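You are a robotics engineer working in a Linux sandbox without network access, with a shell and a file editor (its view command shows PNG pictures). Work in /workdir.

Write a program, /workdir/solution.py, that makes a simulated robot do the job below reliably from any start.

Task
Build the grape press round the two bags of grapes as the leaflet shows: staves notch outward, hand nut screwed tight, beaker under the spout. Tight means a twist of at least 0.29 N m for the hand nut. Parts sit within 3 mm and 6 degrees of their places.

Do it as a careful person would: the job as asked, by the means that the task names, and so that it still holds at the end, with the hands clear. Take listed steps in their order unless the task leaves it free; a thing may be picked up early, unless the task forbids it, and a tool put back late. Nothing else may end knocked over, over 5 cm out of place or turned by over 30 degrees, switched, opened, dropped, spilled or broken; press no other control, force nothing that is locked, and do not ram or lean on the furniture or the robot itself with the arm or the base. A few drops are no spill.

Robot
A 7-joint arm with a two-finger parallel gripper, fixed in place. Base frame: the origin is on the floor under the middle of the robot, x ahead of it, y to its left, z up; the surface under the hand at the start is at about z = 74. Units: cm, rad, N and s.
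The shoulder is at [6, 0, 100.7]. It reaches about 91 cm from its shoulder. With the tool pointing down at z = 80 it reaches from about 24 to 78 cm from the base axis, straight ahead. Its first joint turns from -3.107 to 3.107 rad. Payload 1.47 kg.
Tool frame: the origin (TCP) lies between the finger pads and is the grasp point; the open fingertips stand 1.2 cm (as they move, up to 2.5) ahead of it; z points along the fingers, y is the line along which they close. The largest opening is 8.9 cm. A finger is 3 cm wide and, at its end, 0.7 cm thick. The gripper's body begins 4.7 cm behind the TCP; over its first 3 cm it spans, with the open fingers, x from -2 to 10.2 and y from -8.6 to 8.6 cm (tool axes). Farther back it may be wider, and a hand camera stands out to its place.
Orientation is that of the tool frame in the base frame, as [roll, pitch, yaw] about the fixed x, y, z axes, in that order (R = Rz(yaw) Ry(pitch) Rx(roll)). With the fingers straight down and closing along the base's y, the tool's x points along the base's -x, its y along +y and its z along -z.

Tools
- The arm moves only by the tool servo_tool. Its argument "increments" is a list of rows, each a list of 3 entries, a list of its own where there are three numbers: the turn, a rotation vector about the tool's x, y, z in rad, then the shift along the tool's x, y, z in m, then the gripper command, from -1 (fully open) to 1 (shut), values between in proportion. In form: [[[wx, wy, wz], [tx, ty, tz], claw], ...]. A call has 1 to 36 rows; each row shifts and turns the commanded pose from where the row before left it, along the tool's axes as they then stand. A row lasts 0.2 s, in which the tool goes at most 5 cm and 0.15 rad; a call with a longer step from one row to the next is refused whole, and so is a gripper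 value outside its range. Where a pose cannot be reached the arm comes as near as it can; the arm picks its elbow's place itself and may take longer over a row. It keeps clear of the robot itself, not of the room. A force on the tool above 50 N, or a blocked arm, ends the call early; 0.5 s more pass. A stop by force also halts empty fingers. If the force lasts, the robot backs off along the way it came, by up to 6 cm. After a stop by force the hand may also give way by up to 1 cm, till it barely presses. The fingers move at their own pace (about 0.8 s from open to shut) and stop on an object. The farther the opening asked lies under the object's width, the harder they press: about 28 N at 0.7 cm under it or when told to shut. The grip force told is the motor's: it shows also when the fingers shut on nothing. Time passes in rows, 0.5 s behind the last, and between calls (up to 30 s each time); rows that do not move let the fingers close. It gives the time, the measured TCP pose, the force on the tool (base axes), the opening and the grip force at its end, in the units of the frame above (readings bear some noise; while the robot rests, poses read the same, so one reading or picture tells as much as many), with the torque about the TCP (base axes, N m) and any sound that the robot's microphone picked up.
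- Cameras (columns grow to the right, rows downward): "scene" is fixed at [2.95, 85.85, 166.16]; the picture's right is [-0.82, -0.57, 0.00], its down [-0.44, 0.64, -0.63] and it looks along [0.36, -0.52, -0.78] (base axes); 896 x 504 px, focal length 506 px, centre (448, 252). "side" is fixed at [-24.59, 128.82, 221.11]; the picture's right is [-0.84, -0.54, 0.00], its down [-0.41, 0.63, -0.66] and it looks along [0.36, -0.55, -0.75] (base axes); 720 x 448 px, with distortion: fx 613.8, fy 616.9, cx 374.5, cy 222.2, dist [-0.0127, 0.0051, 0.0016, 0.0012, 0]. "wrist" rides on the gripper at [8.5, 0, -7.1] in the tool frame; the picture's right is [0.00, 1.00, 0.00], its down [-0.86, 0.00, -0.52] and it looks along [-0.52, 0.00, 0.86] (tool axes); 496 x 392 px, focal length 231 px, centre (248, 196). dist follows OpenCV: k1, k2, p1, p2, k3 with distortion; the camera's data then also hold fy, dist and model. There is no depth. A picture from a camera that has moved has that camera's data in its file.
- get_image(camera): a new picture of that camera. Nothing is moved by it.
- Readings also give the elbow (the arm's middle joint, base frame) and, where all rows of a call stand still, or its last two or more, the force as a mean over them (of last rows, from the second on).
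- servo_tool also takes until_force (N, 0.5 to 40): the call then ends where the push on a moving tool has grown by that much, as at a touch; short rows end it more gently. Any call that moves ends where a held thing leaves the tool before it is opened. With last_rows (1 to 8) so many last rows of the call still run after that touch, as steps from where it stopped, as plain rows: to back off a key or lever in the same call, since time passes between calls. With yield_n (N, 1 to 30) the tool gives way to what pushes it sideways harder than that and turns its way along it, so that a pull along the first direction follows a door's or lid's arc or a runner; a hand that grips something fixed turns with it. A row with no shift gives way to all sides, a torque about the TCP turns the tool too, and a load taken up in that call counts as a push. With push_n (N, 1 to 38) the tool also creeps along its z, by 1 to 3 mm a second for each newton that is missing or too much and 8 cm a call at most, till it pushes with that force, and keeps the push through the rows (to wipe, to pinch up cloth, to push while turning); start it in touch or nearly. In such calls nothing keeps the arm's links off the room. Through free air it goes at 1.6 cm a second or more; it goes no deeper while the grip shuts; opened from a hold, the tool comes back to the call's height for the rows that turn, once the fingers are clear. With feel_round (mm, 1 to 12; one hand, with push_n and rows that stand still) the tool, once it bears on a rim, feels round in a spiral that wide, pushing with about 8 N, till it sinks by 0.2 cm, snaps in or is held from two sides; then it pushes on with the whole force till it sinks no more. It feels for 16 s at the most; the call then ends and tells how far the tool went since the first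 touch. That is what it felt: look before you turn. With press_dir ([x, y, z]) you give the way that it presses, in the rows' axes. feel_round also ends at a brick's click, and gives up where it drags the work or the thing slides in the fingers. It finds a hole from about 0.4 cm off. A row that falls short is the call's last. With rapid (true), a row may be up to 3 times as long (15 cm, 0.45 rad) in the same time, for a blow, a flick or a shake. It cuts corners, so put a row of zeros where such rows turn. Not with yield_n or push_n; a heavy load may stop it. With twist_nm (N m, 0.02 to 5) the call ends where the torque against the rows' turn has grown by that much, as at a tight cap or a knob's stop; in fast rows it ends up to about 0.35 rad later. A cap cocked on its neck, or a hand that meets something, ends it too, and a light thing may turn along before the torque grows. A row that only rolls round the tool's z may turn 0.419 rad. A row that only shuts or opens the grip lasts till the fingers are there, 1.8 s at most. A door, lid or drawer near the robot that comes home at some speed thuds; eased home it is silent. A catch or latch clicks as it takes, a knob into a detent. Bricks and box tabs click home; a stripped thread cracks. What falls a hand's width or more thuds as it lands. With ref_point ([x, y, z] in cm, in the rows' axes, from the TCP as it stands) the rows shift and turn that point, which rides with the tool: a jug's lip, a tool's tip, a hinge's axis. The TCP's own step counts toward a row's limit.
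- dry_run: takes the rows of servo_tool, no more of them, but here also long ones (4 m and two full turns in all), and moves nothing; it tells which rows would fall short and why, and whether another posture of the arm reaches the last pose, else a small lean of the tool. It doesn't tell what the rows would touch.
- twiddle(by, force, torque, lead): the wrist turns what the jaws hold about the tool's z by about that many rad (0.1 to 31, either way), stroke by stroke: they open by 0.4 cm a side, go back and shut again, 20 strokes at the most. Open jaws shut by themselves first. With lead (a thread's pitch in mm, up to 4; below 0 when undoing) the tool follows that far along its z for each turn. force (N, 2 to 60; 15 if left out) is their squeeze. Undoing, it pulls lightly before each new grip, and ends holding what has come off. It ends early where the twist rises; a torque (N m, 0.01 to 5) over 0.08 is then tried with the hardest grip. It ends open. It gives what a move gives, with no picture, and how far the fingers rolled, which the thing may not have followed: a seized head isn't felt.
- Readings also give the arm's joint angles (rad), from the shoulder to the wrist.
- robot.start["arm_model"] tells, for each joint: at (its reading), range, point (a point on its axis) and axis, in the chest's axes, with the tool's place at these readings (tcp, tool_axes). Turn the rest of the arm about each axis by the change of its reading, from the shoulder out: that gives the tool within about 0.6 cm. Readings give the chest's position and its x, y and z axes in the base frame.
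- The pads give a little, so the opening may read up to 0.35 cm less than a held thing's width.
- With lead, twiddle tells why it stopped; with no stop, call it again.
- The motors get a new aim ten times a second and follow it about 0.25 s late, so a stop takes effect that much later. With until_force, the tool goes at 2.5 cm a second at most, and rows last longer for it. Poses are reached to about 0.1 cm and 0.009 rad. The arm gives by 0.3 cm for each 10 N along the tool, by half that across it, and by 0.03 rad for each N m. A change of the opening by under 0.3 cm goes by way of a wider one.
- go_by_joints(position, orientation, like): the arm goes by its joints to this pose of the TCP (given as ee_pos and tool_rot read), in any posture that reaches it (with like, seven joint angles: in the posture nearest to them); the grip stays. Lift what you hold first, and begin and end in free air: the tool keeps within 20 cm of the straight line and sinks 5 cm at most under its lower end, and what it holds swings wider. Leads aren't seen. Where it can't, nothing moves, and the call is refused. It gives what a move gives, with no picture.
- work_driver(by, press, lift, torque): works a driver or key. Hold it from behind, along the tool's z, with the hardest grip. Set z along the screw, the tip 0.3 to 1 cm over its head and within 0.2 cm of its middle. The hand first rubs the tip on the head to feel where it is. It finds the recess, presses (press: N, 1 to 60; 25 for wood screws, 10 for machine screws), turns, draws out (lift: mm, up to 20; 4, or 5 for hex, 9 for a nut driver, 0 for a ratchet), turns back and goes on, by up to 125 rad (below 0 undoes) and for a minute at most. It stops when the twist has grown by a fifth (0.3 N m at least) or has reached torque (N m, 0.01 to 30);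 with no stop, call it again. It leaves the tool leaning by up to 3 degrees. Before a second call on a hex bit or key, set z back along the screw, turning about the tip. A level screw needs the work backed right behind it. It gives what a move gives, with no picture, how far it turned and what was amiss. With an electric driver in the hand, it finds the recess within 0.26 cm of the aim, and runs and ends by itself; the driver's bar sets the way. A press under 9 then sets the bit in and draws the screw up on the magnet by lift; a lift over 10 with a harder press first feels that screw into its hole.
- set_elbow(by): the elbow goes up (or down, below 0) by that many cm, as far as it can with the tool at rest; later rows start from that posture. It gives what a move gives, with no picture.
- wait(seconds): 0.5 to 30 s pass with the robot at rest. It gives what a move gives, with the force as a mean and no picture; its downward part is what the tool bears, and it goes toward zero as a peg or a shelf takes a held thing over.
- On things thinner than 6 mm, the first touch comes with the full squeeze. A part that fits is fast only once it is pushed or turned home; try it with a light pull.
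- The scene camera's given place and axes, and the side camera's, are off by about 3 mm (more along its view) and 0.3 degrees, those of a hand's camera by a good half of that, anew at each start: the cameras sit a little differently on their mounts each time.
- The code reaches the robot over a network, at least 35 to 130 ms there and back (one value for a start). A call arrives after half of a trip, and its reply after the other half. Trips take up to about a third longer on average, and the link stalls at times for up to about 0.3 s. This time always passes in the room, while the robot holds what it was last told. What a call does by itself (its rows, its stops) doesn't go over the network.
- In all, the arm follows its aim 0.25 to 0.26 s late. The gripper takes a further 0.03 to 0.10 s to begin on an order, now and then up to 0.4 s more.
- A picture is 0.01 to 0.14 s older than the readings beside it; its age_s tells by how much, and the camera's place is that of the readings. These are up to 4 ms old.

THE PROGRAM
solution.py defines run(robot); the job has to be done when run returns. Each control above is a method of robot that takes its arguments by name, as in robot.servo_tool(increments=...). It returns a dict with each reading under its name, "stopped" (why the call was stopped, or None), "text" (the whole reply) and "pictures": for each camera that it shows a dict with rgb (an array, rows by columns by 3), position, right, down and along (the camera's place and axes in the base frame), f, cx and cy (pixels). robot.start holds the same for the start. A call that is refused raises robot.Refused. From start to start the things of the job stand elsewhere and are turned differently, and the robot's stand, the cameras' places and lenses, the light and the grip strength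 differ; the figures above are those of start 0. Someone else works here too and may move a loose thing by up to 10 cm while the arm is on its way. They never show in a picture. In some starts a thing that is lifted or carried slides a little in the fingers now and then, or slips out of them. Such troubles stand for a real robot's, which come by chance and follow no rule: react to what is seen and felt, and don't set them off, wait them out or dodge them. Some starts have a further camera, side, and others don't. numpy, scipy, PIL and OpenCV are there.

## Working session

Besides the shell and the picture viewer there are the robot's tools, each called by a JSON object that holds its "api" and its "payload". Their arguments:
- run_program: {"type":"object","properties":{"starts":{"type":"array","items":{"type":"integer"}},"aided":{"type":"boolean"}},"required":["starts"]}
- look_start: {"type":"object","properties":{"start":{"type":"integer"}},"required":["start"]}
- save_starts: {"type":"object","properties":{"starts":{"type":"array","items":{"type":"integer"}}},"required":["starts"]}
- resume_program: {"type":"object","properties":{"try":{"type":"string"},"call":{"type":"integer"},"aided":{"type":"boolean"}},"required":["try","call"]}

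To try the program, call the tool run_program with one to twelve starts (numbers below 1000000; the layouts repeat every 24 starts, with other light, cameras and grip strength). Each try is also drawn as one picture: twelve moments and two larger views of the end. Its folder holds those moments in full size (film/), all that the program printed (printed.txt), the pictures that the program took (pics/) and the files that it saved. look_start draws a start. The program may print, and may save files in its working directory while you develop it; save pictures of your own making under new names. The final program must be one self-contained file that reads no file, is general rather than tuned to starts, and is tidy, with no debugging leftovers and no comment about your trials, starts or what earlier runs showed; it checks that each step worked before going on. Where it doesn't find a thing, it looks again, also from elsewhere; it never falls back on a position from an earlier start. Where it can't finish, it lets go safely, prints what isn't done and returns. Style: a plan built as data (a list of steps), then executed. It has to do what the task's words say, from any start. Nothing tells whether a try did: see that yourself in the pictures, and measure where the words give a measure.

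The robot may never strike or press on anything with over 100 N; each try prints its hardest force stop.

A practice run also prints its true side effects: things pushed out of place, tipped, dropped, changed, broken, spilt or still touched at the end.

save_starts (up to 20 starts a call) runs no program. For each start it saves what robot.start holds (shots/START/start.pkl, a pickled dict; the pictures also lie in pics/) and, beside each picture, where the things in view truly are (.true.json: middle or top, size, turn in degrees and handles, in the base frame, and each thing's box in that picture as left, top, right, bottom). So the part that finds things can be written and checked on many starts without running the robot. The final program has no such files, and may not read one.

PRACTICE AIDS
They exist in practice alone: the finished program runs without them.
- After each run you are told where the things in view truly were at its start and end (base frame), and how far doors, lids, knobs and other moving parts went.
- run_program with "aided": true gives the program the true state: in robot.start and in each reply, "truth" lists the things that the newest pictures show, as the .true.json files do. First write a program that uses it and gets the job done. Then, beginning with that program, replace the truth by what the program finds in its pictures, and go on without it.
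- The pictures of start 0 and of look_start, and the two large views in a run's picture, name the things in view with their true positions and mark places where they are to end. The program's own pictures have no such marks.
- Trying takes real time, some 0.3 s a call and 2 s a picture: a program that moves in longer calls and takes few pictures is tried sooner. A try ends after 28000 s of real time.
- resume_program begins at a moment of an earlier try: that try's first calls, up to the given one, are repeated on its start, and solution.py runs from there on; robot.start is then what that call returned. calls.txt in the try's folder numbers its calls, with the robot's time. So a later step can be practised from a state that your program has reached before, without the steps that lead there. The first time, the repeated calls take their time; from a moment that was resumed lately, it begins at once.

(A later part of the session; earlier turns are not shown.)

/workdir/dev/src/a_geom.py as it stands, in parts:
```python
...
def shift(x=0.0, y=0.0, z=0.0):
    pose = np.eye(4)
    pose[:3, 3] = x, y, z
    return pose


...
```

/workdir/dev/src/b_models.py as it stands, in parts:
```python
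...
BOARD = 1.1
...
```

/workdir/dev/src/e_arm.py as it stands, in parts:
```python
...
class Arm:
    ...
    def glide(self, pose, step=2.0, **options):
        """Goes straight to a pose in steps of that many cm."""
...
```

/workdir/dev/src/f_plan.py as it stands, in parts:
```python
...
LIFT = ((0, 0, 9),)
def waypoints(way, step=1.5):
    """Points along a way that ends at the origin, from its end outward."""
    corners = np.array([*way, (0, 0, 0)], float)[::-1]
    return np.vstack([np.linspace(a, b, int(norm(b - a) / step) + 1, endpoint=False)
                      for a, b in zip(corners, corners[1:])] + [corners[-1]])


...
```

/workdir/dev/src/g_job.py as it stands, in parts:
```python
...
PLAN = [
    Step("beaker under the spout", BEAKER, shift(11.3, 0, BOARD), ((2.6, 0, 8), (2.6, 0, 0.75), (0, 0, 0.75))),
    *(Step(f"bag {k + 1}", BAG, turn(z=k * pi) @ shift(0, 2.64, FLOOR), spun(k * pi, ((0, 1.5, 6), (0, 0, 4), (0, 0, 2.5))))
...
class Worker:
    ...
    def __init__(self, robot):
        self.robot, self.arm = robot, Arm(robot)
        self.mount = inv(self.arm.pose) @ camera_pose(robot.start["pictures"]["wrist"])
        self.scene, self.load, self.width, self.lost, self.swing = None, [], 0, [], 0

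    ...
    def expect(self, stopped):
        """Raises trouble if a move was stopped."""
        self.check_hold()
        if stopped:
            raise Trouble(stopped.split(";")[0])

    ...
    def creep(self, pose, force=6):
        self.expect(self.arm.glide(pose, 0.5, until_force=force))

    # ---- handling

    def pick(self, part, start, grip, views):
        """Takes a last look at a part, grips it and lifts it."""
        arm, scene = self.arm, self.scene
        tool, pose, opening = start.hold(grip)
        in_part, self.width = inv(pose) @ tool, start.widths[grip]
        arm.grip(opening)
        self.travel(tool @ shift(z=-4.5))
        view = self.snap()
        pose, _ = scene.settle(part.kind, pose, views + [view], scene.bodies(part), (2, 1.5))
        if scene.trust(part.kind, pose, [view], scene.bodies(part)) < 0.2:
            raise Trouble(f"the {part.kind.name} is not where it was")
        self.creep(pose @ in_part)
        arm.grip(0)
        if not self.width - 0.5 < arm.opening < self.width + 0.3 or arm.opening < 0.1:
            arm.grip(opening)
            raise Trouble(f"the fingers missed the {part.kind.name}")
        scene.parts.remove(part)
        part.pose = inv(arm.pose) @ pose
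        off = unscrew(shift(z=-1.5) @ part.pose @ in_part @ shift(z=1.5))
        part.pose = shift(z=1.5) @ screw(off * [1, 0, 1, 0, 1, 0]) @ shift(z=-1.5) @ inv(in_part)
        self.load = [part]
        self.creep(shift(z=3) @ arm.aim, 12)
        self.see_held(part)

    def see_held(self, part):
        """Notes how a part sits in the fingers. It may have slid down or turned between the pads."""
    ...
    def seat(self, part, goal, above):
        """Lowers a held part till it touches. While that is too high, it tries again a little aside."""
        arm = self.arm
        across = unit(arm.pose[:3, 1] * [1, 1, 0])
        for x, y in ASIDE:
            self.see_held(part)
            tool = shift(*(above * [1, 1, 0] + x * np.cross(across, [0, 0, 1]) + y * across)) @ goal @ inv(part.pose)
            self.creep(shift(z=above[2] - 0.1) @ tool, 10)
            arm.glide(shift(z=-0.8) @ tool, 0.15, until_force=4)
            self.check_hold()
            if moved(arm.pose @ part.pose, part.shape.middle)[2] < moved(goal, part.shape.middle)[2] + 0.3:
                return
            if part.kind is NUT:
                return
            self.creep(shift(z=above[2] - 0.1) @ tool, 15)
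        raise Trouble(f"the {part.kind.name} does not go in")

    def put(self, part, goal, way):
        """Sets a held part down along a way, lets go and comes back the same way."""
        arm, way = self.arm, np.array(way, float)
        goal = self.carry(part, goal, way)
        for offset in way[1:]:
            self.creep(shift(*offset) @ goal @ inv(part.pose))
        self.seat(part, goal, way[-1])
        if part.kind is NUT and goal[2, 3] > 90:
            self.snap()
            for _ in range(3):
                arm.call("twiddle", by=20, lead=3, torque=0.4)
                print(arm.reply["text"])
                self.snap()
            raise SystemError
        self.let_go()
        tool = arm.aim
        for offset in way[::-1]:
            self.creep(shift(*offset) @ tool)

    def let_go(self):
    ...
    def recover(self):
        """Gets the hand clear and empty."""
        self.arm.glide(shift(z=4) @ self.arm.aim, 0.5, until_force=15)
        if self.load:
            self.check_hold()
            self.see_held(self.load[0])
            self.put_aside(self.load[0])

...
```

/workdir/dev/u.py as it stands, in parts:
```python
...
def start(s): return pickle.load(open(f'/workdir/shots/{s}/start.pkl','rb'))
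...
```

```bash
cd /workdir/dev && cat src/dd_scene.py src/e_arm.py src/f_plan.py
```

```text
# ---------------------------------------------------------------- what stands where

STANDING = (1, 1, 0.005, 3e-4, 3e-4, 0.3)
CREDIBLE = 0.36


class Part(Body):
    def __init__(self, kind, pose):
        super().__init__(kind.shape, pose)
        self.kind = kind


def tint(kind, poses, views):
    """For many poses, the share of the part that would have its colour in the pictures."""
    points = (poses[:, :3, :3] @ kind.shape.core[:12].T).swapaxes(1, 2) + poses[:, None, :3, 3]
    good, count = np.zeros(len(poses)), np.zeros(len(poses))
    for view in views:
        cells = view.cells(view.project(points))
        fits = norm((view.hues - np.float32(kind.hue[:2])) / np.float32(kind.hue[2:]), axis=2) < 1
        good += (fits * view.free)[cells].sum(axis=1)
        count += view.free[cells].sum(axis=1)
    return good / (count + 1)


class Scene:
    """The press, the things around it and the parts, as last seen."""

    def __init__(self, press):
        self.press = press
        self.fixtures = {PRESS: Body(PRESS, press)}
        self.parts = []

    def bodies(self, *left_out):
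        return [body for body in (*self.fixtures.values(), *self.parts) if body not in left_out]

    def room(self, points):
        """How far points are from the walls and the table."""
        x, y, z = np.moveaxis(moved(inv(self.press), points), -1, 0)
        return np.minimum(np.minimum(SIDE_WALL - x, BACK_WALL - y), z)

    def clearance(self, body, others, enough=1.0):
        return gap(body, others, min(enough, self.room(moved(body.pose, body.shape.corners)).min()))

    def ground(self, points):
        """The height of the table or the board under each point."""
        probes = np.c_[points[:, :2], np.full(len(points), TABLE + BOARD / 2)]
        on_board = [body.shape.distance(moved(inv(body.pose), probes)) < 0 for body in self.fixtures.values()]
        return TABLE + BOARD * np.any(on_board, axis=0)

    def spots(self, step=1.0):
        """Places all over the bench where a part could lie."""
        spots = moved(self.press, list(product(np.arange(-56, SIDE_WALL, step),
                                               np.arange(BENCH_FRONT - 1, 30, step), [0])))
        spots[:, 2] = self.ground(spots)
        return spots

    def in_sight(self, part, eye):
        """Which of some points in a part nothing hides from an eye."""
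        points = moved(part.pose, part.shape.core[:30])
        hidden = [body.shape.hides(moved(inv(body.pose), points), moved(inv(body.pose), eye), 0)
                  for body in self.bodies(part)]
        return points[~np.any(hidden, axis=0)]

    def gone(self, part, views):
        """Whether the views show a part's place well, and the part is not there."""
        views = [view for view in views
                 if norm(view.eye - part.middle) < 45 and view.shows(self.in_sight(part, view.eye)).sum() > 24]
        return bool(views) and self.settle(part.kind, part.pose, views, self.bodies(part))[1] < 0.22

    def find_fixture(self, shape, side, views):
        """Seeks the rack, the tray or the leaflet on its side of the press."""
        yaws = bearing(self.press[:, 0]) + np.arange(-0.7, 0.71, 0.05)
        poses = scatter(lattice(moved(self.press, [*side, 0]), 15, 1), [np.eye(4)], yaws)
        others = [self.fixtures[PRESS]]
        poses = [fit(shape, pose, views, others=others, leeway=STANDING)
                 for pose in search(shape, poses, views, 4, stray=(0.4, 0.4, 0, 0, 0, 0.03))]
        scores = [support(shape, pose, views, others) for pose in poses]
        if max(scores) > 0.35:
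            self.fixtures[shape] = Body(shape, poses[np.argmax(scores)])
        return max(scores) > 0.35

    def trust(self, kind, pose, views, others):
        """How well edges and colour bear a part out."""
        return support(kind.shape, pose, views, others) * min(1, 0.3 + 1.4 * tint(kind, pose[None], views)[0])

    def settle(self, kind, pose, views, others, reaches=(4, 3, 2, 1.5)):
        """Fits a part's pose, flat on the ground if the pictures allow it. Gives it with its trust."""
        pose = fit(kind.shape, pose, views, reaches, others)
        trust = self.trust(kind, pose, views, others)
        down = -pose[2, :3]
        flats = np.vstack([-(rest @ kind.twins)[:, 2, :3] for rest in kind.rests])
        flat = pose[:3, :3] @ flats[np.argmax(flats @ down)]
        middle = moved(pose, kind.shape.middle)
        laid = shift(*middle) @ turn(*np.cross(flat, [0, 0, -1])) @ shift(*-middle) @ pose
        drop = self.ground(moved(pose, kind.shape.core[:40])).max() - Body(kind.shape, laid).lowest
        if flat[2] < -0.975 and abs(drop) < 0.5:
            laid = fit(kind.shape, shift(z=drop) @ laid, views, (2, 1.5), others, STANDING)
            laid_trust = self.trust(kind, laid, views, others)
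            if laid_trust > 0.93 * trust:
                return laid, laid_trust
        return pose, trust

    def plausible(self, part, others):
        """Whether a part rests on something and goes through nothing."""
        return abs(self.clearance(part, others)) < 0.5

    def candidates(self, kind, spots, views, others, fallen):
        """The parts of a kind that the views seem to show at some spots, each with its trust."""
        rests = kind.rests[:1]
        if fallen:
            tips = [np.eye(4)] + [turn(*axis, 0) for axis in circle(0.35, 6)]
            rests = [kind.resting(-(tip @ rest)[2, :3]) for rest in kind.rests for tip in tips]
        poses, scores = [], []
        for rest in rests:
            count = 24 * (1 + (kind is HOOP))
            yaws = np.arange(count // (kind.folds if rest[2, 2] > 0.999 else 1)) * 2 * pi / count
            likely = spots if kind is HOOP else spots[tint(kind, scatter(spots, [rest], [0]), views) > 0.2]
            tries = scatter(likely, [rest], yaws)
            score = likeness(kind.shape, tries, views, 4)
            best = np.argsort(-score)[:1500]
            poses.append(tries[best])
            scores.append(score[best] * np.minimum(1, 0.3 + 1.2 * tint(kind, tries[best], views)))
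        if not sum(map(len, poses)):
            return []
        poses = leaders(kind.shape, np.vstack(poses), np.hstack(scores), 60, 2)
        found = [self.settle(kind, pose, views, others, (3, 2, 1.5)) for pose in search(kind.shape, poses, views, 10, 4)]
        return [(trust * (1 if pose[2, 2] > 0.7 else 0.85), Part(kind, pose)) for pose, trust in found]

    def find_parts(self, wanted, spots, views):
        """Seeks parts of the wanted kinds, upright ones first, and adds them. Gives those found."""
        wanted, found, seen = list(wanted), [], []
        for fallen, least in ((False, 0.52), (True, CREDIBLE)):
            blanks = [Body(BOWL, self.press), self.fixtures[LEAFLET], *self.parts]
            blanked = [view.without(blanks) for view in views]
            for kind in dict.fromkeys(wanted):
                seen += self.candidates(kind, spots, blanked, self.bodies(), fallen)
            for trust, part in sorted(seen, key=lambda pair: -pair[0]):
                if trust > least and part.kind in wanted and self.plausible(part, self.bodies()) and all(
                        norm(part.middle - other.middle) > 0.8 for other in self.parts):
                    wanted.remove(part.kind)
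                    found.append(part)
                    self.parts.append(part)
                    part.seen = trust
        return found

    def pockets(self):
        """The poses of staves that stand in the rack."""
        return [self.fixtures[RACK].pose @ shift(x, y, BOARD) for x in (9.3, 3.1, -3.1, -9.3) for y in (-3.1, 3.1)]

    def find_staves(self, views, count):
        """Adds up to so many staves that stand in the rack. Gives those found."""
        staves = [Part(STAVE, pose) for pose in self.pockets()]
        staves = [stave for stave in staves if gap(stave, self.parts) > 0.3]
        trusts = [max(self.trust(STAVE, stave.pose @ turn(z=side), views, self.bodies()) for side in (0, pi))
                  for stave in staves]
        found = [staves[k] for k in np.argsort(trusts)[::-1][:count] if trusts[k] > 0.26]
        self.parts += found
        return found


# ---------------------------------------------------------------- the arm

class Trouble(Exception):
    """A step did not work out."""


class Arm:
    """The robot's readings, its kinematics and its plain moves."""

    def __init__(self, robot):
        self.robot = robot
        model = robot.start["arm_model"]
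        chest = shift(*robot.start["chest position"])
        chest[:3, :3] = np.transpose(robot.start["chest axes"])
        self.rest, self.limits = np.array(model["at"]), np.array(model["range"])
        self.pivots = moved(chest, model["point"])
        self.axes = unit(np.array(model["axis"]) @ chest[:3, :3].T)
        self.rest_pose = shift(*moved(chest, model["tcp"]))
        self.rest_pose[:3, :3] = Rotation.from_matrix(
            chest[:3, :3] @ np.transpose(model["tool_axes"])).as_matrix()
        self.shoulder = self.pivots[1]
        self.note(robot.start)
        self.aim = self.pose
        self.widest = max(self.opening, 8.8)
        self.claw = -1.0

    def note(self, reply):
        self.pose = shift(*reply["ee_pos"])
        self.pose[:3, :3] = Rotation.from_euler("xyz", reply["tool_rot"]).as_matrix()
        self.joints = np.array(reply["joint angles"])
        self.opening, self.force = reply["opening"], np.array(reply["ft_force"])
        self.reply = reply
        return reply

    def hand(self, pose=None, opening=None):
        opening = self.opening if opening is None else opening
        return Body(hand_shape(round(opening, 1)), self.pose if pose is None else pose)

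    def forward(self, joints):
        """The tool poses for rows of joint angles, with each joint's pivot and axis."""
        chain, pivots, axes = np.tile(np.eye(4), (len(joints), 1, 1)), [], []
        for pivot, axis, angles in zip(self.pivots, self.axes, (joints - self.rest).T):
            pivots.append(chain[:, :3, :3] @ pivot + chain[:, :3, 3])
            axes.append(chain[:, :3, :3] @ axis)
            link = np.tile(np.eye(4), (len(joints), 1, 1))
            link[:, :3, :3] = Rotation.from_rotvec(np.outer(angles, axis)).as_matrix()
            link[:, :3, 3] = pivot - link[:, :3, :3] @ pivot
            chain = chain @ link
        return chain @ self.rest_pose, np.stack(pivots, axis=1), np.stack(axes, axis=1)

    def solve(self, poses):
        """The joint angles of tool poses with the elbow up, and which poses are in easy reach."""
        poses = np.reshape(poses, (-1, 4, 4))
        joints = np.tile([0, 0.2, 0, 1.9, 0, 1.0, 0], (len(poses), 1))
        joints[:, 0] = bearing((poses[:, :3, 3] - 25 * poses[:, :3, 2] - self.shoulder).T)
        joints[:, 6] = wrap(joints[:, 0] - bearing(poses[:, :3, 1].T) - pi / 2)
        busy = np.arange(len(poses))
        for _ in range(16):
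            reached, pivots, axes = self.forward(joints[busy])
            twist = Rotation.from_matrix(poses[busy, :3, :3] @ reached[:, :3, :3].swapaxes(1, 2))
            error = np.c_[(poses[busy, :3, 3] - reached[:, :3, 3]) / 30, twist.as_rotvec()]
            rows = np.dstack([np.cross(axes, reached[:, None, :3, 3] - pivots) / 30, axes])
            rows[:, 2] = 0
            step = np.linalg.solve(rows @ rows.swapaxes(1, 2) + 1e-3 * np.eye(7), rows @ error[..., None])[..., 0]
            joints[busy] += step / np.maximum(1, np.abs(step).max(axis=1, keepdims=True) / 0.5)
            busy = busy[np.abs(error).max(axis=1) > 1e-3]
            if not len(busy):
                break
        joints = wrap(joints - [0, 0, 0, 1.5, 0, 0, 0]) + [0, 0, 0, 1.5, 0, 0, 0]
        spare = np.array([0.1, 0.1, 0.1, 0.02, 0.1, 0.1, 0.06])
        easy = ((joints > self.limits[:, 0] + spare) & (joints < self.limits[:, 1] - spare)).all(axis=1)
        easy &= (joints[:, 3] > 0.62) & (joints[:, 5] > 0.15) & (np.abs(joints[:, 4]) < 1.9)
        easy[busy] = False
        return joints, easy

    def stretch(self, poses):
        """About how far the wrist is from the shoulder, and how far the last joint is turned."""
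        flange = poses[..., :3, 3] - 24.7 * poses[..., :3, 2] - self.shoulder
        x, y, z = np.moveaxis(np.einsum("...i,...ij->...j", flange, poses[..., :3, :3]), -1, 0)
        return np.hypot(np.hypot(x, y) - 7.6, z), np.abs(np.arctan2(y, x))

    def links(self, joints):
        """Balls along the forearm and the wrist."""
        elbow, wrist, flange = self.forward(joints[None])[1][0, [3, 4, 6]]
        return [Body(BALL, shift(*point)) for point in (*np.linspace(elbow, wrist, 6), (wrist + flange) / 2)]

    def call(self, tool, **arguments):
        """Runs one of the robot's controls. Gives why it was stopped, if it was."""
        try:
            return self.note(getattr(self.robot, tool)(**arguments))["stopped"]
        except self.robot.Refused as refusal:
            raise Trouble(f"the robot refused: {refusal}") from refusal

    def jump(self, pose):
        """Goes to a pose by the joints."""
        stopped = self.call("go_by_joints", position=pose[:3, 3].tolist(), like=self.solve(pose)[0][0].tolist(),
                            orientation=Rotation.from_matrix(pose[:3, :3]).as_euler("xyz").tolist())
        self.aim = self.pose if stopped else pose
        return stopped

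    def glide(self, pose, step=2.0, **options):
        """Goes straight to a pose in steps of that many cm."""
        six = unscrew(inv(self.aim) @ pose)
        count = min(36, int(max(norm(six[:3]) / step, norm(six[3:]) / min(0.12, 0.1 * step))) + 1)
        rows = [[(six[3:] / count).tolist(),
                 (six[:3] @ turn(*six[3:] * i / count)[:3, :3] / count / 100).tolist(), self.claw]
                for i in range(count)]
        stopped = self.call("servo_tool", increments=rows, **options)
        if stopped:
            gone, scale = unscrew(inv(self.aim) @ self.pose), np.repeat([1, 100], 3)
            pose = self.aim @ screw(six * np.clip(gone * scale @ six / (six * scale @ six + 1e-9), 0, 1))
        self.aim = pose if apart(self.pose, pose)[0] < 0.6 else self.pose
        return stopped

    def grip(self, opening):
        self.claw = float(np.clip(1 - 2 * opening / self.widest, -1, 1))
        return self.call("servo_tool", increments=[[[0, 0, 0], [0, 0, 0], self.claw]] * 3)


# ---------------------------------------------------------------- choosing grips and routes

CRUISE = TABLE + 8.5
LIFT = ((0, 0, 9),)


def waypoints(way, step=1.5):
    """Points along a way that ends at the origin, from its end outward."""
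    corners = np.array([*way, (0, 0, 0)], float)[::-1]
    return np.vstack([np.linspace(a, b, int(norm(b - a) / step) + 1, endpoint=False)
                      for a, b in zip(corners, corners[1:])] + [corners[-1]])


class Holds:
    """What it costs to hold a part at one pose, for each of its twins and grips.

    The hand has to be free along the `way`. To pick the part up it also comes in along its fingers.
    A part that is `held` at some width has one grip only.
    """

    def __init__(self, arm, scene, part, pose, way=LIFT, picking=True, held=None):
        self.arm, self.scene, self.picking = arm, scene, picking
        self.body, self.others, self.way = Body(part.shape, pose), scene.bodies(part), np.array(way, float)
        grips, self.widths, self.grip_cost = part.kind.grips
        if held:
            grips, self.widths, self.grip_cost = inv(part.pose)[None], np.array([held]), np.zeros(1)
        self.poses = pose @ part.kind.twins
        self.tools = self.poses[:, None] @ grips
        reach, roll = arm.stretch(self.tools)
        lean = np.arccos(np.clip(-self.tools[..., 2, 2], -1, 1))
        self.cost = (0.5 * lean + lean ** 2 + 2 * np.abs(self.tools[..., 2, 1]) + 0.03 * roll ** 2
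                     + 0.15 * np.maximum(reach - 60, 0) + 2 * np.maximum(roll - 2.6, 0))
        self.cost[(reach > 65) | (lean > 1.25)] = np.inf
        for width in set(self.widths):
            some = np.isfinite(self.cost) & (self.widths == width)
            heights = self.tools[some][:, 2, :3] @ arm.hand(opening=width).shape.corners.T
            self.cost[some] += np.where(heights.min(axis=1) + self.tools[some][:, 2, 3] > self.body.lowest, 0, np.inf)
        self.openings = np.zeros(self.cost.shape)

    def clearance(self, tool, opening, stations):
        """The least room that the hand has at some stations. Less is needed below than beside it."""
        if self.scene.clearance(self.arm.hand(tool, opening), [self.body, *self.others], 0.1) < 0.05:
            return 0
        least = 0.3
        for station in stations:
            if least > 0.1:
                least = self.scene.clearance(self.arm.hand(shift(z=0.2) @ station, opening), self.others, least)
        return least

    def check(self, grip):
        """Looks closely at a grip's cheapest twin and corrects its cost. Tells if that was done before."""
        at = self.cost[:, grip].argmin(), grip
        if self.openings[at]:
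            return True
        tool, width = self.tools[at], self.widths[grip]
        along = [shift(*offset) @ tool for offset in waypoints(self.way)]
        inward = [tool @ shift(z=-back) for back in (0, 1.5, 3, 4.5)] if self.picking else []
        self.openings[at] = width + 0.3
        least = self.clearance(tool, width + 0.3, along)
        if least > 0.1 and self.picking:
            for spare in (1.6, 1.0, 0.6):
                self.openings[at] = min(width + spare, self.arm.widest)
                room = self.clearance(tool, self.openings[at], inward)
                if room > 0.15:
                    break
                self.cost[at] += 0.3
            least = min(least, room)
        if least > 0.1:
            joints, easy = self.arm.solve([tool, along[-1], *inward[-1:]])
            if easy.all() and all(self.scene.clearance(ball, self.others) > 0.9 for ball in self.arm.links(joints[0])):
                self.cost[at] += 4 * (0.3 - least) - 0.1
                return False
        self.cost[at] = np.inf
        return False

    def hold(self, grip):
        """The tool pose, the part's pose and the fingers' opening for a checked grip."""
        twin = self.cost[:, grip].argmin()
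        return self.tools[twin, grip], self.poses[twin], self.openings[twin, grip]


def shared_costs(start, end):
    return start.grip_cost + start.cost.min(axis=0) + end.cost.min(axis=0)


def shared_grip(start, end):
    """The number of the cheapest grip that serves at both poses, if there is one."""
    while True:
        costs = shared_costs(start, end)
        grip = costs.argmin()
        if np.isinf(costs[grip]):
            return None
        if end.check(grip) and start.check(grip):
            return grip


def parking(arm, scene, part, near):
    """Free places near a point where a part may be put down, upright ones first, each with its way."""
    kind, others = part.kind, scene.bodies(part)
    if kind is STAVE:
        for pocket in sorted(scene.pockets(), key=lambda pose: norm(pose[:3, 3] - near)):
            if gap(Body(kind.shape, pocket), others[len(scene.fixtures):]) > 0.5:
                for side in (0, pi):
                    yield pocket @ turn(z=side), ((0, 0, 5), (0, 0, 2.7))
    spots = scene.spots(2)
    spots = spots[moved(inv(scene.fixtures[RACK].pose), spots)[:, 0] > -10]
    radius = norm(kind.shape.corners - kind.shape.middle, axis=1).max()
    room = np.minimum(moved(inv(scene.press), spots)[:, 1] - BENCH_FRONT - 2, scene.room(spots + [0, 0, 50]) - 10)
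    for body in others:
        points = moved(body.pose, body.shape.frame)
        points = points[isinstance(body, Part) | (points[:, 2] > TABLE + BOARD + 0.3), :2]
        if len(points):
            room = np.minimum(room, KDTree(points).query(spots[:, :2])[0])
    even = np.all([scene.ground(spots + [*aside, 0]) == spots[:, 2] for aside in circle(radius + 0.5, 10)], axis=0)
    costs = (0.04 * norm(spots - near, axis=1) + 0.5 * np.maximum(radius + 7 - room, 0)
             + 0.3 * np.maximum(np.abs(norm((spots - arm.shoulder)[:, :2], axis=1) - 48) - 10, 0))
    order = np.argsort(costs)
    spots, chosen = spots[order[(even & (room > radius + 1))[order]]], []
    while len(spots) and len(chosen) < 3:
        chosen.append(spots[0])
        spots = spots[norm(spots - spots[0], axis=1) > 8]
    for rest, spot, yaw in product(kind.rests, chosen, np.arange(8) * pi / 4):
        yield shift(*spot) @ turn(z=yaw) @ rest, ((0, 0, 4), (0, 0, 1))


def stopover(arm, scene, part, start, end):
    """A place to put a part down on its way, and the grip that takes it there.

    It is one from which a grip leads on to the end or, failing that, one that rights the part somewhat.
    """
    options = []
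    for pose, way in parking(arm, scene, part, part.middle):
        there = Holds(arm, scene, part, pose, way)
        first = shared_grip(start, there)
        if first is not None:
            second = shared_grip(there, end)
            onward = 50 - 10 * pose[2, 2] if second is None else shared_costs(there, end)[second]
            options.append((shared_costs(start, there)[first] + onward, there, first))
            if sum(cost < 30 for cost, _, _ in options) > 5:
                break
    if not options:
        raise Trouble(f"the hand cannot get at the {part.kind.name}")
    return min(options, key=lambda option: option[0])[1:]


def route(arm, scene, goal, load):
    """Poses that lead the hand and its load to a goal by the joints, no higher than need be."""
    others = scene.bodies()

    def bodies(pose):
        return [arm.hand(pose)] + [Body(part.shape, pose @ part.pose) for part in load]

    def raised(pose, height):
        rise = height - min(body.lowest for body in bodies(pose))
        if rise < 0.5:
            return []
        inward = unit((arm.shoulder - pose[:3, 3]) * [1, 1, 0])
        tries = np.array([shift(*(inward * pull + [0, 0, rise])) @ pose for pull in (0, 2, 4, 7, 10, 14, 18, -5, -10)])
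        return list(tries[arm.solve(tries)[1]][:1])

    def clearance(joints):
        return min(scene.clearance(body, others, 2) for body in bodies(arm.forward(joints[None])[0][0]) + arm.links(joints))

    def clear(stops):
        ends = arm.forward(stops[[0, -1]])[0]
        floor = min(CRUISE, *(body.lowest for pose in ends for body in bodies(pose))) - 0.6
        for a, b in zip(stops, stops[1:]):
            path = np.linspace(a, b, int(np.abs(b - a) @ [25, 25, 15, 20, 12, 12, 4]) + 3)[1:]
            for joints, pose in zip(path, arm.forward(path)[0]):
                away = min(np.dot(apart(pose, end), [1, 8]) for end in ends)
                if clearance(joints) < min(1.8, 0.2 * away - 0.2) or min(b.lowest for b in bodies(pose)) < floor:
                    return False
        return True

    for height in CRUISE + np.array([0, 4, 8, 12, 15, 19, 24, 30]):
        poses = raised(arm.pose, height) + raised(goal, height) + [goal]
        joints, easy = arm.solve(poses)
        if easy.all() and clear(np.vstack([arm.joints, joints])):
            return poses
    return None


def viewpoints(arm, mount, target, distance, side, slant):
    """Tool poses that show a target from about that side and slant, the best first."""
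    wish = np.array([-np.sin(slant) * np.cos(side), -np.sin(slant) * np.sin(side), -np.cos(slant)])
    outward = bearing(target - arm.shoulder)
    poses, costs = [], []
    for roll, lean, swing, ahead, far in product(np.arange(16) * pi / 8, (-0.25, 0, 0.25, 0.5, 0.75),
                                                 (-0.3, 0, 0.3), (0.45, 0.2), (1, 1.3)):
        pose = turn(z=outward) @ turn(swing, -lean, 0) @ turn(z=roll) @ DOWN
        sight = pose[:3, :3] @ [-np.sin(ahead), 0, np.cos(ahead)]
        poses.append(shift(*(target - sight * distance * far - pose[:3, :3] @ mount[:3, 3])) @ pose)
        costs.append(3 * norm(sight - wish) + 0.6 * np.hypot(lean, swing) + 2 * far)
    joints, easy = arm.solve(poses)
    order = np.argsort(costs + 0.05 * np.abs(joints - arm.joints).max(axis=1))
    return np.array(poses)[order[easy[order]]]
```

```bash
cd /workdir/dev && cat debug.py lib.py mk.sh par.sh; ls ../runs/013_start32 ../runs/013_start32/film; head -40 ../runs/013_start32/printed.txt | cut -c1-200
```

```text
# ======== development harness
import pickle, time, traceback
np.set_printoptions(precision=2, suppress=True, linewidth=200)
LOG=[]; W=[None]; NC=[0]
def fmt(T):
    w=W[0]
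    if w and w.scene: T=inv(w.scene.press)@T
    return "[%.2f %.2f %.2f] u%.0f,%.0f%s y%.1f"%(*T[:3,3],*T[:2,2]*1000,'' if T[2,2]>0 else 'v',np.degrees(bearing(T[:,0])))
def wrapm(cls,name,after=None,before=None):
    if not hasattr(cls,name): return
    f=getattr(cls,name)
    def g(self,*a,**k):
        b=before(self,*a,**k) if before else None
        r=f(self,*a,**k)
        if after: after(self,r,b,*a,**k)
        return r
    setattr(cls,name,g)
def _snap(self,v,b):
    NC[0]+=1
    LOG.append(dict(png=cv2.imencode('.png',v.rgb)[1],f=v.focal,c=v.centre+.5,cam=v.pose,tool=self.arm.pose,opening=self.arm.opening,fits=[],
        parts=[(p.kind.name,p.pose) for p in self.scene.parts] if self.scene else [],load=[(p.kind.name,p.pose) for p in self.load]))
    print(f"  #{NC[0]} PIC {len(LOG)-1}")
wrapm(Worker,'snap',_snap)
wrapm(Worker,'__init__',lambda self,r,b,*a:W.__setitem__(0,self))
def _call(self,r,b,tool,**k):
    NC[0]+=1; rp=self.reply; k=dict(k); n=len(k.pop('increments',[])); [k.pop(x,0) for x in ('position','like','orientation')]
    ld=W[0].load if W[0] else []
    extra={x:rp[x] for x in rp if not x.startswith('stopped') and x not in ('time_s','ee_pos','tool_rot','ft_force','wrist_torque','opening','finger_force','joint angles','elbow','chest position','chest axes','stopped','text','pictures','truth','mean force',"joints allow a turn about the tool's z of")}
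    print(f"  #{NC[0]} {tool[:5]}{n or ''} {' '.join(f'{a[0]}{b}' for a,b in k.items())} t{rp['time_s']:.0f} {'L' if ld else 'T'}{fmt(self.pose@ld[0].pose if ld else self.pose)} F{self.force} o{self.opening} {'STOP '+r.replace('the force on the tool changed by as much as was asked','touch').split('; the commanded')[0] if r else ''} {extra or ''}")
wrapm(Arm,'call',_call)
def _held(self,r,b,part,*a,**k):
    LOG[-1]['fits'].append((part.kind.name,self.arm.pose@part.pose))
    print(f"    held: change {unscrew(shift(z=-1.5)@part.pose@inv(b)@shift(z=1.5)).round(3).tolist()} {r} {fmt(self.arm.pose@part.pose)}")
wrapm(Worker,'see_held',_held,lambda self,part,*a,**k:part.pose)
QUIET=[0]
def _settle(self,r,b,kind,pose,views,*a,**k):
    if QUIET[0]: return
    for e in LOG[-len(views):]: e['fits'].append((kind.name,r[0]))
    print(f"    settle {kind.name}: {fmt(r[0])} trust {r[1]:.2f} moved {np.array(apart(pose,r[0]))} each {np.array([self.trust(kind,r[0],[v],a[0]) for v in views])}")
wrapm(Scene,'settle',_settle)
wrapm(Scene,'candidates',lambda *a,**k:QUIET.__setitem__(0,0),lambda *a,**k:QUIET.__setitem__(0,1))
wrapm(Scene,'find_parts',lambda self,r,b,*a,**k:[print('    found',p.kind.name,fmt(p.pose),round(getattr(p,'seen',0),2)) for p in r])
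wrapm(Scene,'find_staves',lambda self,r,b,*a,**k:r and print('    found staves',len(r)))
wrapm(Worker,'pick',None,lambda self,part,start,g,v:print('    grip w',start.widths[g],fmt(start.hold(g)[0]),'tip',moved(part.kind.grips[0][g],[0,0,fingertip(start.widths[g]-.3)]),'cost %.2f'%start.grip_cost[g]))
def _do(self,step,*a,**k):
    print(f"== {step.title} (call {NC[0]}, cpu {time.process_time():.0f})")
    STATES[NC[0]]=dict(mount=self.mount,press=self.scene.press,fix=[self.scene.fixtures[s].pose for s in FIXTURES],title=step.title,
        parts=[(p.kind.name,p.pose,[s.title for s in PLAN if s.part is p]) for p in self.scene.parts],claw=self.arm.claw)
STATES={}
wrapm(Worker,'do',None,_do)
_T=Trouble.__init__
def _tinit(self,*a): print('  !! Trouble',*a); _T(self,*a)
Trouble.__init__=_tinit
_run=run
def run(robot):
    try: _run(robot)
    except Exception: print(traceback.format_exc())
    w=W[0]
    pickle.dump(dict(log=LOG,mount=w.mount,states=STATES,press=w.scene and w.scene.press,fix=w.scene and [w.scene.fixtures[s].pose for s in FIXTURES if s in w.scene.fixtures]),open('log.pkl','wb'))
    print(f'cpu {time.process_time():.0f}'+' '*3000)
from u import *
import time,sys
for _f in sorted(glob.glob('/workdir/dev/src/*.py')): exec(compile(open(_f).read(),_f,'exec'))
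def draw(v,bodies,c=None,half=80,sc=4,col=(0,255,0),others=()):
    if half:
        c=v.project(moved(bodies[0][1],bodies[0][0].middle) if c is None else c); x0,y0=np.round(c-half).astype(int); size=(int(2*half*sc),)*2
    else: x0=y0=0; size=tuple(np.int32(v.size*sc))
    M=np.float32([[sc,0,-x0*sc],[0,sc,-y0*sc]]); im=cv2.warpAffine(v.rgb[:,:,::-1],M,size,flags=cv2.INTER_CUBIC)
    for s,T in bodies:
        for p in v.project(moved(T,s.points[v.visible(s,T,others)])): cv2.circle(im,tuple(np.int32((p-[x0,y0])*sc*16)),16 if sc>2 else 8,col,-1,cv2.LINE_AA,4)
    return im
def survey(s):
    d=pickle.load(open(glob.glob(f'/workdir/runs/00[89]_start{s}/survey.pkl')[0],'rb'))
    d['V']=[View(p,T@d['mount'],Body(hand_shape(round(o,1)),T)) for p,T,o in d['log']]
    d['S']=View(d['scene'],camera_pose(d['scene']))
    return d
KINDS={k.name:k for k in (BEAKER,BAG,STAVE,HOOP,PLATE,BLOCK,DISC,WASHER,NUT)}
NAME={'juice beaker':'beaker','bag of grapes':'bag','half round plate':'plate','press block':'block','basket stave':'stave','basket hoop':'hoop'}
def truepose(t):
    k=KINDS[NAME[t['name']]];return k,shift(*t['centre'])@turn(z=np.radians(t['yaw']))@shift(*-k.shape.middle)
def label(im,s): cv2.putText(im,str(s),(2,14),0,.45,(255,255,0)); return im
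def rundir(r): return sorted(glob.glob(f'/workdir/runs/*_start{r}' if isinstance(r,int) else f'/workdir/runs/{r}*'))[-1]
def runlog(r):
    d=pickle.load(open(rundir(r)+'/log.pkl','rb'))
    d['fixb']=[Body(PRESS,d['press'])]+[Body(s,p) for s,p in zip(FIXTURES,d['fix'])]
    return d
def vw(d,i):
    e=d['log'][i];return View(dict(rgb=cv2.imdecode(e['png'],1),f=e['f'],cx=e['c'][0],cy=e['c'][1]),e['tool']@d['mount'],Body(hand_shape(round(e['opening'],1)),e['tool']))
def show(r,idx,half=0,sc=1,n=3,out='a',plain=False):
    d=runlog(r);ims=[]
    for i in idx:
        e=d['log'][i];B=[(KINDS[k].shape,p) for k,p in e['fits'][-1:]];c=moved(B[0][1],B[0][0].middle) if B else moved(e['tool'],[0,0,3])
        ims.append(label(draw(vw(d,i),[] if plain else B,c=c,half=half,sc=sc),i))
    cv2.imwrite(f'/workdir/v/{out}.png',grid(ims,n))
from scipy.spatial import cKDTree
def mfit(make,par,sets,free=None,reaches=(3,2,2,1.5,1.5,1,1)):
    """sets: list of [pose,views,others,leeway]; shared params"""
    par=dict(par);free=free or list(par);m=len(free)
    for reach in reaches:
        s=make(**par);dP=[];f=lambda s:np.c_[s.points,np.abs(unit(s.spans))*2]
        for k in free:
            s2=make(**{**par,k:par[k]+0.003});d=s2.points[cKDTree(f(s2)).query(f(s))[1]]-s.points;t=unit(s.spans);d-=t*(d*t).sum(1)[:,None];d[norm(d,axis=1)>.03]=0;dP.append(d/.003)
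        HH=np.eye(m)*30;gg=np.zeros(m);keep=[];E=[0,0]
        for S in sets:
            T,views,others,lee=S;H=np.diag(np.r_[1/np.square(lee),np.zeros(m)]);g=np.zeros(6+m)
            for v in views:
                c=v.visible(s,T,others)
                if not len(c):continue
                pts,found,nr,q,sh=match_edges(v,s,T,c,reach);Wp=moved(T,pts);e,sl=v.misfit(Wp,found,nr)
                J=np.c_[slopes_in(T,Wp,sl),np.array([((d[c]@T[:3,:3].T)*sl).sum(1) for d in dP]).T]
                w=q*sh/(1+(e/(.5*reach))**2);H+=J.T@(J*w[:,None]);g+=J.T@(w*e);E[0]+=(w*e*e).sum();E[1]+=w.sum()
            K=H[6:,:6]@inv(H[:6,:6]);HH+=H[6:,6:]-K@H[:6,6:];gg+=g[6:]-K@g[:6];keep.append((H,g))
        d=-np.linalg.solve(HH,gg)
        for S,(H,g) in zip(sets,keep): S[0]=S[0]@screw(-np.linalg.solve(H[:6,:6],g[:6]+H[:6,6:]@d))
        for k,x in zip(free,d):par[k]+=x
    s=make(**par);print({k:round(float(v),3) for k,v in par.items()},'rms %.2f'%np.sqrt(E[0]/E[1]),'sup %.2f'%np.mean([support(s,S[0],S[1],S[2]) for S in sets]))
    return par
cd /workdir/dev; cat src/*.py $@ > ../solution.py; python -c "compile(open('../solution.py').read(),'s','exec')"
export OMP_NUM_THREADS=1 OPENBLAS_NUM_THREADS=1; python $1 $(seq 24 35) > /tmp/o1 2>&1 & python $1 $(seq 36 47) > /tmp/o2 2>&1; wait; cat /tmp/o1 /tmp/o2
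../runs/013_start32:
calls.txt
film
film.png
log.pkl
pics
printed.txt
solution.py

../runs/013_start32/film:
00_0s.png
01_7s.png
02_20s.png
03_25s.png
04_48s.png
05_61s.png
06_68s.png
07_79s.png
08_84s.png
09_91s.png
10_104s.png
11_109s.png
  #1 servo1  t1 T[37.71 10.64 108.02] u-0,0v y-180.0 F[-0.3  0.4  0.4] o8.89  
  #2 go_by  t3 T[49.51 32.07 103.21] u-0,-0v y120.4 F[ 0.9 -0.4 -0.1] o8.89  
  #3 PIC 0
  #4 go_by  t5 T[49.86 23.45 102.04] u205,128v y143.6 F[-1.  -0.1 -0.3] o8.89  
  #5 PIC 1
  #6 go_by  t7 T[56.04 27.24 102.06] u-213,-128v y99.5 F[ 0.  -0.6 -0.2] o8.89  
  #7 PIC 2
  #8 go_by  t10 T[54.44 27.10 100.23] u-2,2v y-13.4 F[0.  0.5 0.5] o8.89  
  #9 PIC 3
  #10 go_by  t13 T[50.59 24.76 100.20] u3,-1v y-103.4 F[-0.6  0.7 -0.5] o8.89  
  #11 PIC 4
  #12 go_by  t15 T[-32.05 -14.72 27.82] u-25,380v y30.3 F[0.3 0.7 0.3] o8.89  
  #13 PIC 5
  #14 go_by  t17 T[-24.82 0.60 27.16] u-201,142v y76.6 F[ 1.5 -0.6 -0.8] o8.89  
  #15 PIC 6
  #16 go_by  t20 T[10.14 7.61 27.30] u-4,1v y89.0 F[0.1 0.3 0.1] o8.89  
  #17 PIC 7
  #18 go_by  t22 T[33.97 6.43 27.29] u-2,1v y122.1 F[ 0.4 -0.4  0. ] o8.89  
  #19 PIC 8
  #20 go_by  t25 T[37.53 -6.85 29.43] u50,240v y-171.0 F[ 0.1 -0.3  0.7] o8.89  
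  #21 PIC 9
  #22 go_by  t27 T[9.67 -7.63 27.29] u4,2v y-91.1 F[ 0.5  0.2 -0.3] o8.89  
  #23 PIC 10
    found staves 8
    found disc [-7.21 -15.27 0.01] u-0,0 y92.8 0.87
    found washer [30.62 -14.83 1.11] u-0,0 y96.1 0.84
    found hand nut [47.09 -6.49 -0.08] u-12,11 y150.9 0.83
    found plate [25.80 2.15 1.11] u-0,0 y0.1 0.78
    found beaker [51.33 -14.16 0.01] u-0,0 y98.0 0.77
    found plate [26.00 -4.54 1.11] u-0,0 y-2.8 0.77
    found block [13.68 -14.21 0.01] u-0,0 y103.5 0.75
    found hoop [-32.09 10.71 1.11] u-0,0 y-164.1 0.73
    found bag [16.40 14.10 0.01] u-0,0 y-168.0 0.68
    found block [39.41 15.02 0.01] u-0,0 y-177.7 0.66
    found bag [49.01 3.83 0.01] u-0,0 y-100.6 0.6
== beaker under the spout (call 23, cpu 22)
  #24 go_by  t48 T[50.88 -13.77 14.16] u-1,-1v y143.1 F[0.7 0.2 0. ] o8.89  
  #25 PIC 11
  #26 go_by  t52 T[51.78 -14.64 14.19] u3,5v y-36.9 F[0.2 0.3 0.9] o8.89  
  #27 PIC 12
```

```bash
cd /workdir/dev && python - <<'E'
import re
p='src/g_job.py'; s=open(p).read()
s=s.replace('shift(11.3, 0, BOARD)','shift(11.35, 0, BOARD)')
s=s.replace('''self.scene, self.load, self.width, self.lost, self.swing = None, [], 0, [], 0''','''self.scene, self.load, self.width, self.lost, self.swing, self.trail = None, [], 0, [], 0, []''')
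s=s.replace('''        self.expect(self.arm.glide(pose, 0.5, until_force=force))
''','''        self.expect(self.arm.glide(pose, 0.5, until_force=force))

    def enter(self, pose):
        """Creeps into a tight place and keeps the way back in mind."""
        self.trail.append(self.arm.aim)
        self.creep(pose)

    def withdraw(self):
        while self.trail:
            self.creep(self.trail.pop(), 12)
''')
s=s.replace('''        self.creep(pose @ in_part)
''','''        self.enter(pose @ in_part)
''')
s=s.replace('''        self.creep(shift(z=3) @ arm.aim, 12)
        self.see_held(part)''','''        self.trail = [shift(*offset) @ arm.aim for offset in start.way]
        self.withdraw()
        self.see_held(part)''')
s=s.replace('''            self.creep(shift(*offset) @ goal @ inv(part.pose))
        self.seat''','''            self.enter(shift(*offset) @ goal @ inv(part.pose))
        self.seat''')
s=s.replace('''        tool = arm.aim
        for offset in way[::-1]:
            self.creep(shift(*offset) @ tool)
''','''        self.trail = [shift(*offset) @ arm.aim for offset in way_out(way)]
        self.withdraw()
''')
s=s.replace('''            self.creep(shift(z=above[2] - 0.1) @ tool, 10)
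            arm.glide(shift(z=-0.8)''','''            self.creep(shift(z=above[2] - 0.1) @ tool, 10)
            self.trail.append(arm.aim)
            arm.glide(shift(z=-0.8)''')
s=s.replace('''            self.creep(shift(z=above[2] - 0.1) @ tool, 15)
''','''            self.creep(self.trail.pop(), 15)
''')
s=s.replace('''        self.arm.glide(shift(z=4) @ self.arm.aim, 0.5, until_force=15)
''','''        self.withdraw()
''')
open(p,'w').write(s)
p='src/f_plan.py'; s=open(p).read()
s=s.replace('LIFT = ((0, 0, 9),)','LIFT = ((0, 0, 4),)')
s=s.replace('''class Holds:''','''def way_out(way):
    """The way of the empty hand from a part that it has put down: first straight up."""
    return [*(offset for offset in way if offset[2] > 4), *LIFT]


class Holds:''')
s=s.replace('''for offset in waypoints(self.way)]''','''for offset in self.offsets]''')
s=s.replace('''        grips, self.widths, self.grip_cost = part.kind.grips
''','''        self.offsets = np.unique(np.vstack([waypoints(way), waypoints(way_out(way))])[:, ::-1], axis=0)[:, ::-1]
        grips, self.widths, self.grip_cost = part.kind.grips
''')
open(p,'w').write(s)
E
sh mk.sh debug.py
```

```text
(no output)
```

{"api": "run_program", "payload": {"starts": [32], "aided": true}}

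```text
start 32: the program ran to its end; ended at 1733 s after 1129 calls; force stops 0; side effects: none; picture: runs/014_start32/film.png
truly, at the start (base frame, cm): juice beaker middle [37.4, -23.5, 76.3], turned 125.0 degrees; bag of grapes middle [65.7, 11.4, 76.9], turned 102.0 degrees; half round plate middle [53.9, 2.0, 76.4], turned -90.0 degrees; press block middle [66.6, -11.6, 75.1], turned 92.0 degrees; bag of grapes middle [55.4, -21.1, 76.9], turned 170.0 degrees; half round plate middle [47.2, 1.8, 76.4], turned -93.0 degrees; press block middle [37.3, 14.1, 75.1], turned -167.0 degrees; basket stave middle [37.8, 64.4, 79.7], turned -87.0 degrees; basket stave middle [38.1, 58.2, 79.7], turned -87.0 degrees; basket stave middle [38.5, 52.0, 79.7], turned -87.0 degrees; basket stave middle [38.9, 45.8, 79.7], turned -87.0 degrees; basket stave middle [43.9, 64.7, 79.7], turned -87.0 degrees; basket stave middle [44.3, 58.6, 79.7], turned -87.0 degrees; basket stave middle [44.7, 52.4, 79.7], turned -87.0 degrees; basket stave middle [45.1, 46.2, 79.7], turned -87.0 degrees; basket hoop middle [62.2, 59.9, 75.9], turned -74.0 degrees
truly, at the end (base frame, cm): juice beaker middle [51.5, 16.5, 77.5], turned 84.0 degrees; bag of grapes middle [54.2, 27.9, 84.1], turned -90.0 degrees; half round plate middle [54.4, 27.8, 88.3], turned -90.0 degrees; press block middle [51.5, 29.8, 90.7], turned 180.0 degrees; bag of grapes middle [48.8, 27.8, 84.1], turned 89.0 degrees; half round plate middle [48.7, 27.9, 88.3], turned 90.0 degrees; press block middle [51.5, 26.0, 90.7], turned 180.0 degrees; basket stave middle [47.6, 31.7, 85.8], turned -135.0 degrees; basket stave middle [55.3, 31.7, 85.8], turned 135.0 degrees; basket stave middle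 [55.4, 24.0, 85.8], turned 45.0 degrees; basket stave middle [47.6, 24.0, 85.8], turned -45.0 degrees; basket stave middle [51.5, 33.3, 85.8], turned -180.0 degrees; basket stave middle [57.0, 27.8, 85.8], turned 90.0 degrees; basket stave middle [51.5, 22.4, 85.8], turned 0.0 degrees; basket stave middle [46.0, 27.8, 85.8], turned -90.0 degrees; basket hoop middle [51.5, 27.9, 89.2], turned -90.0 degrees
```

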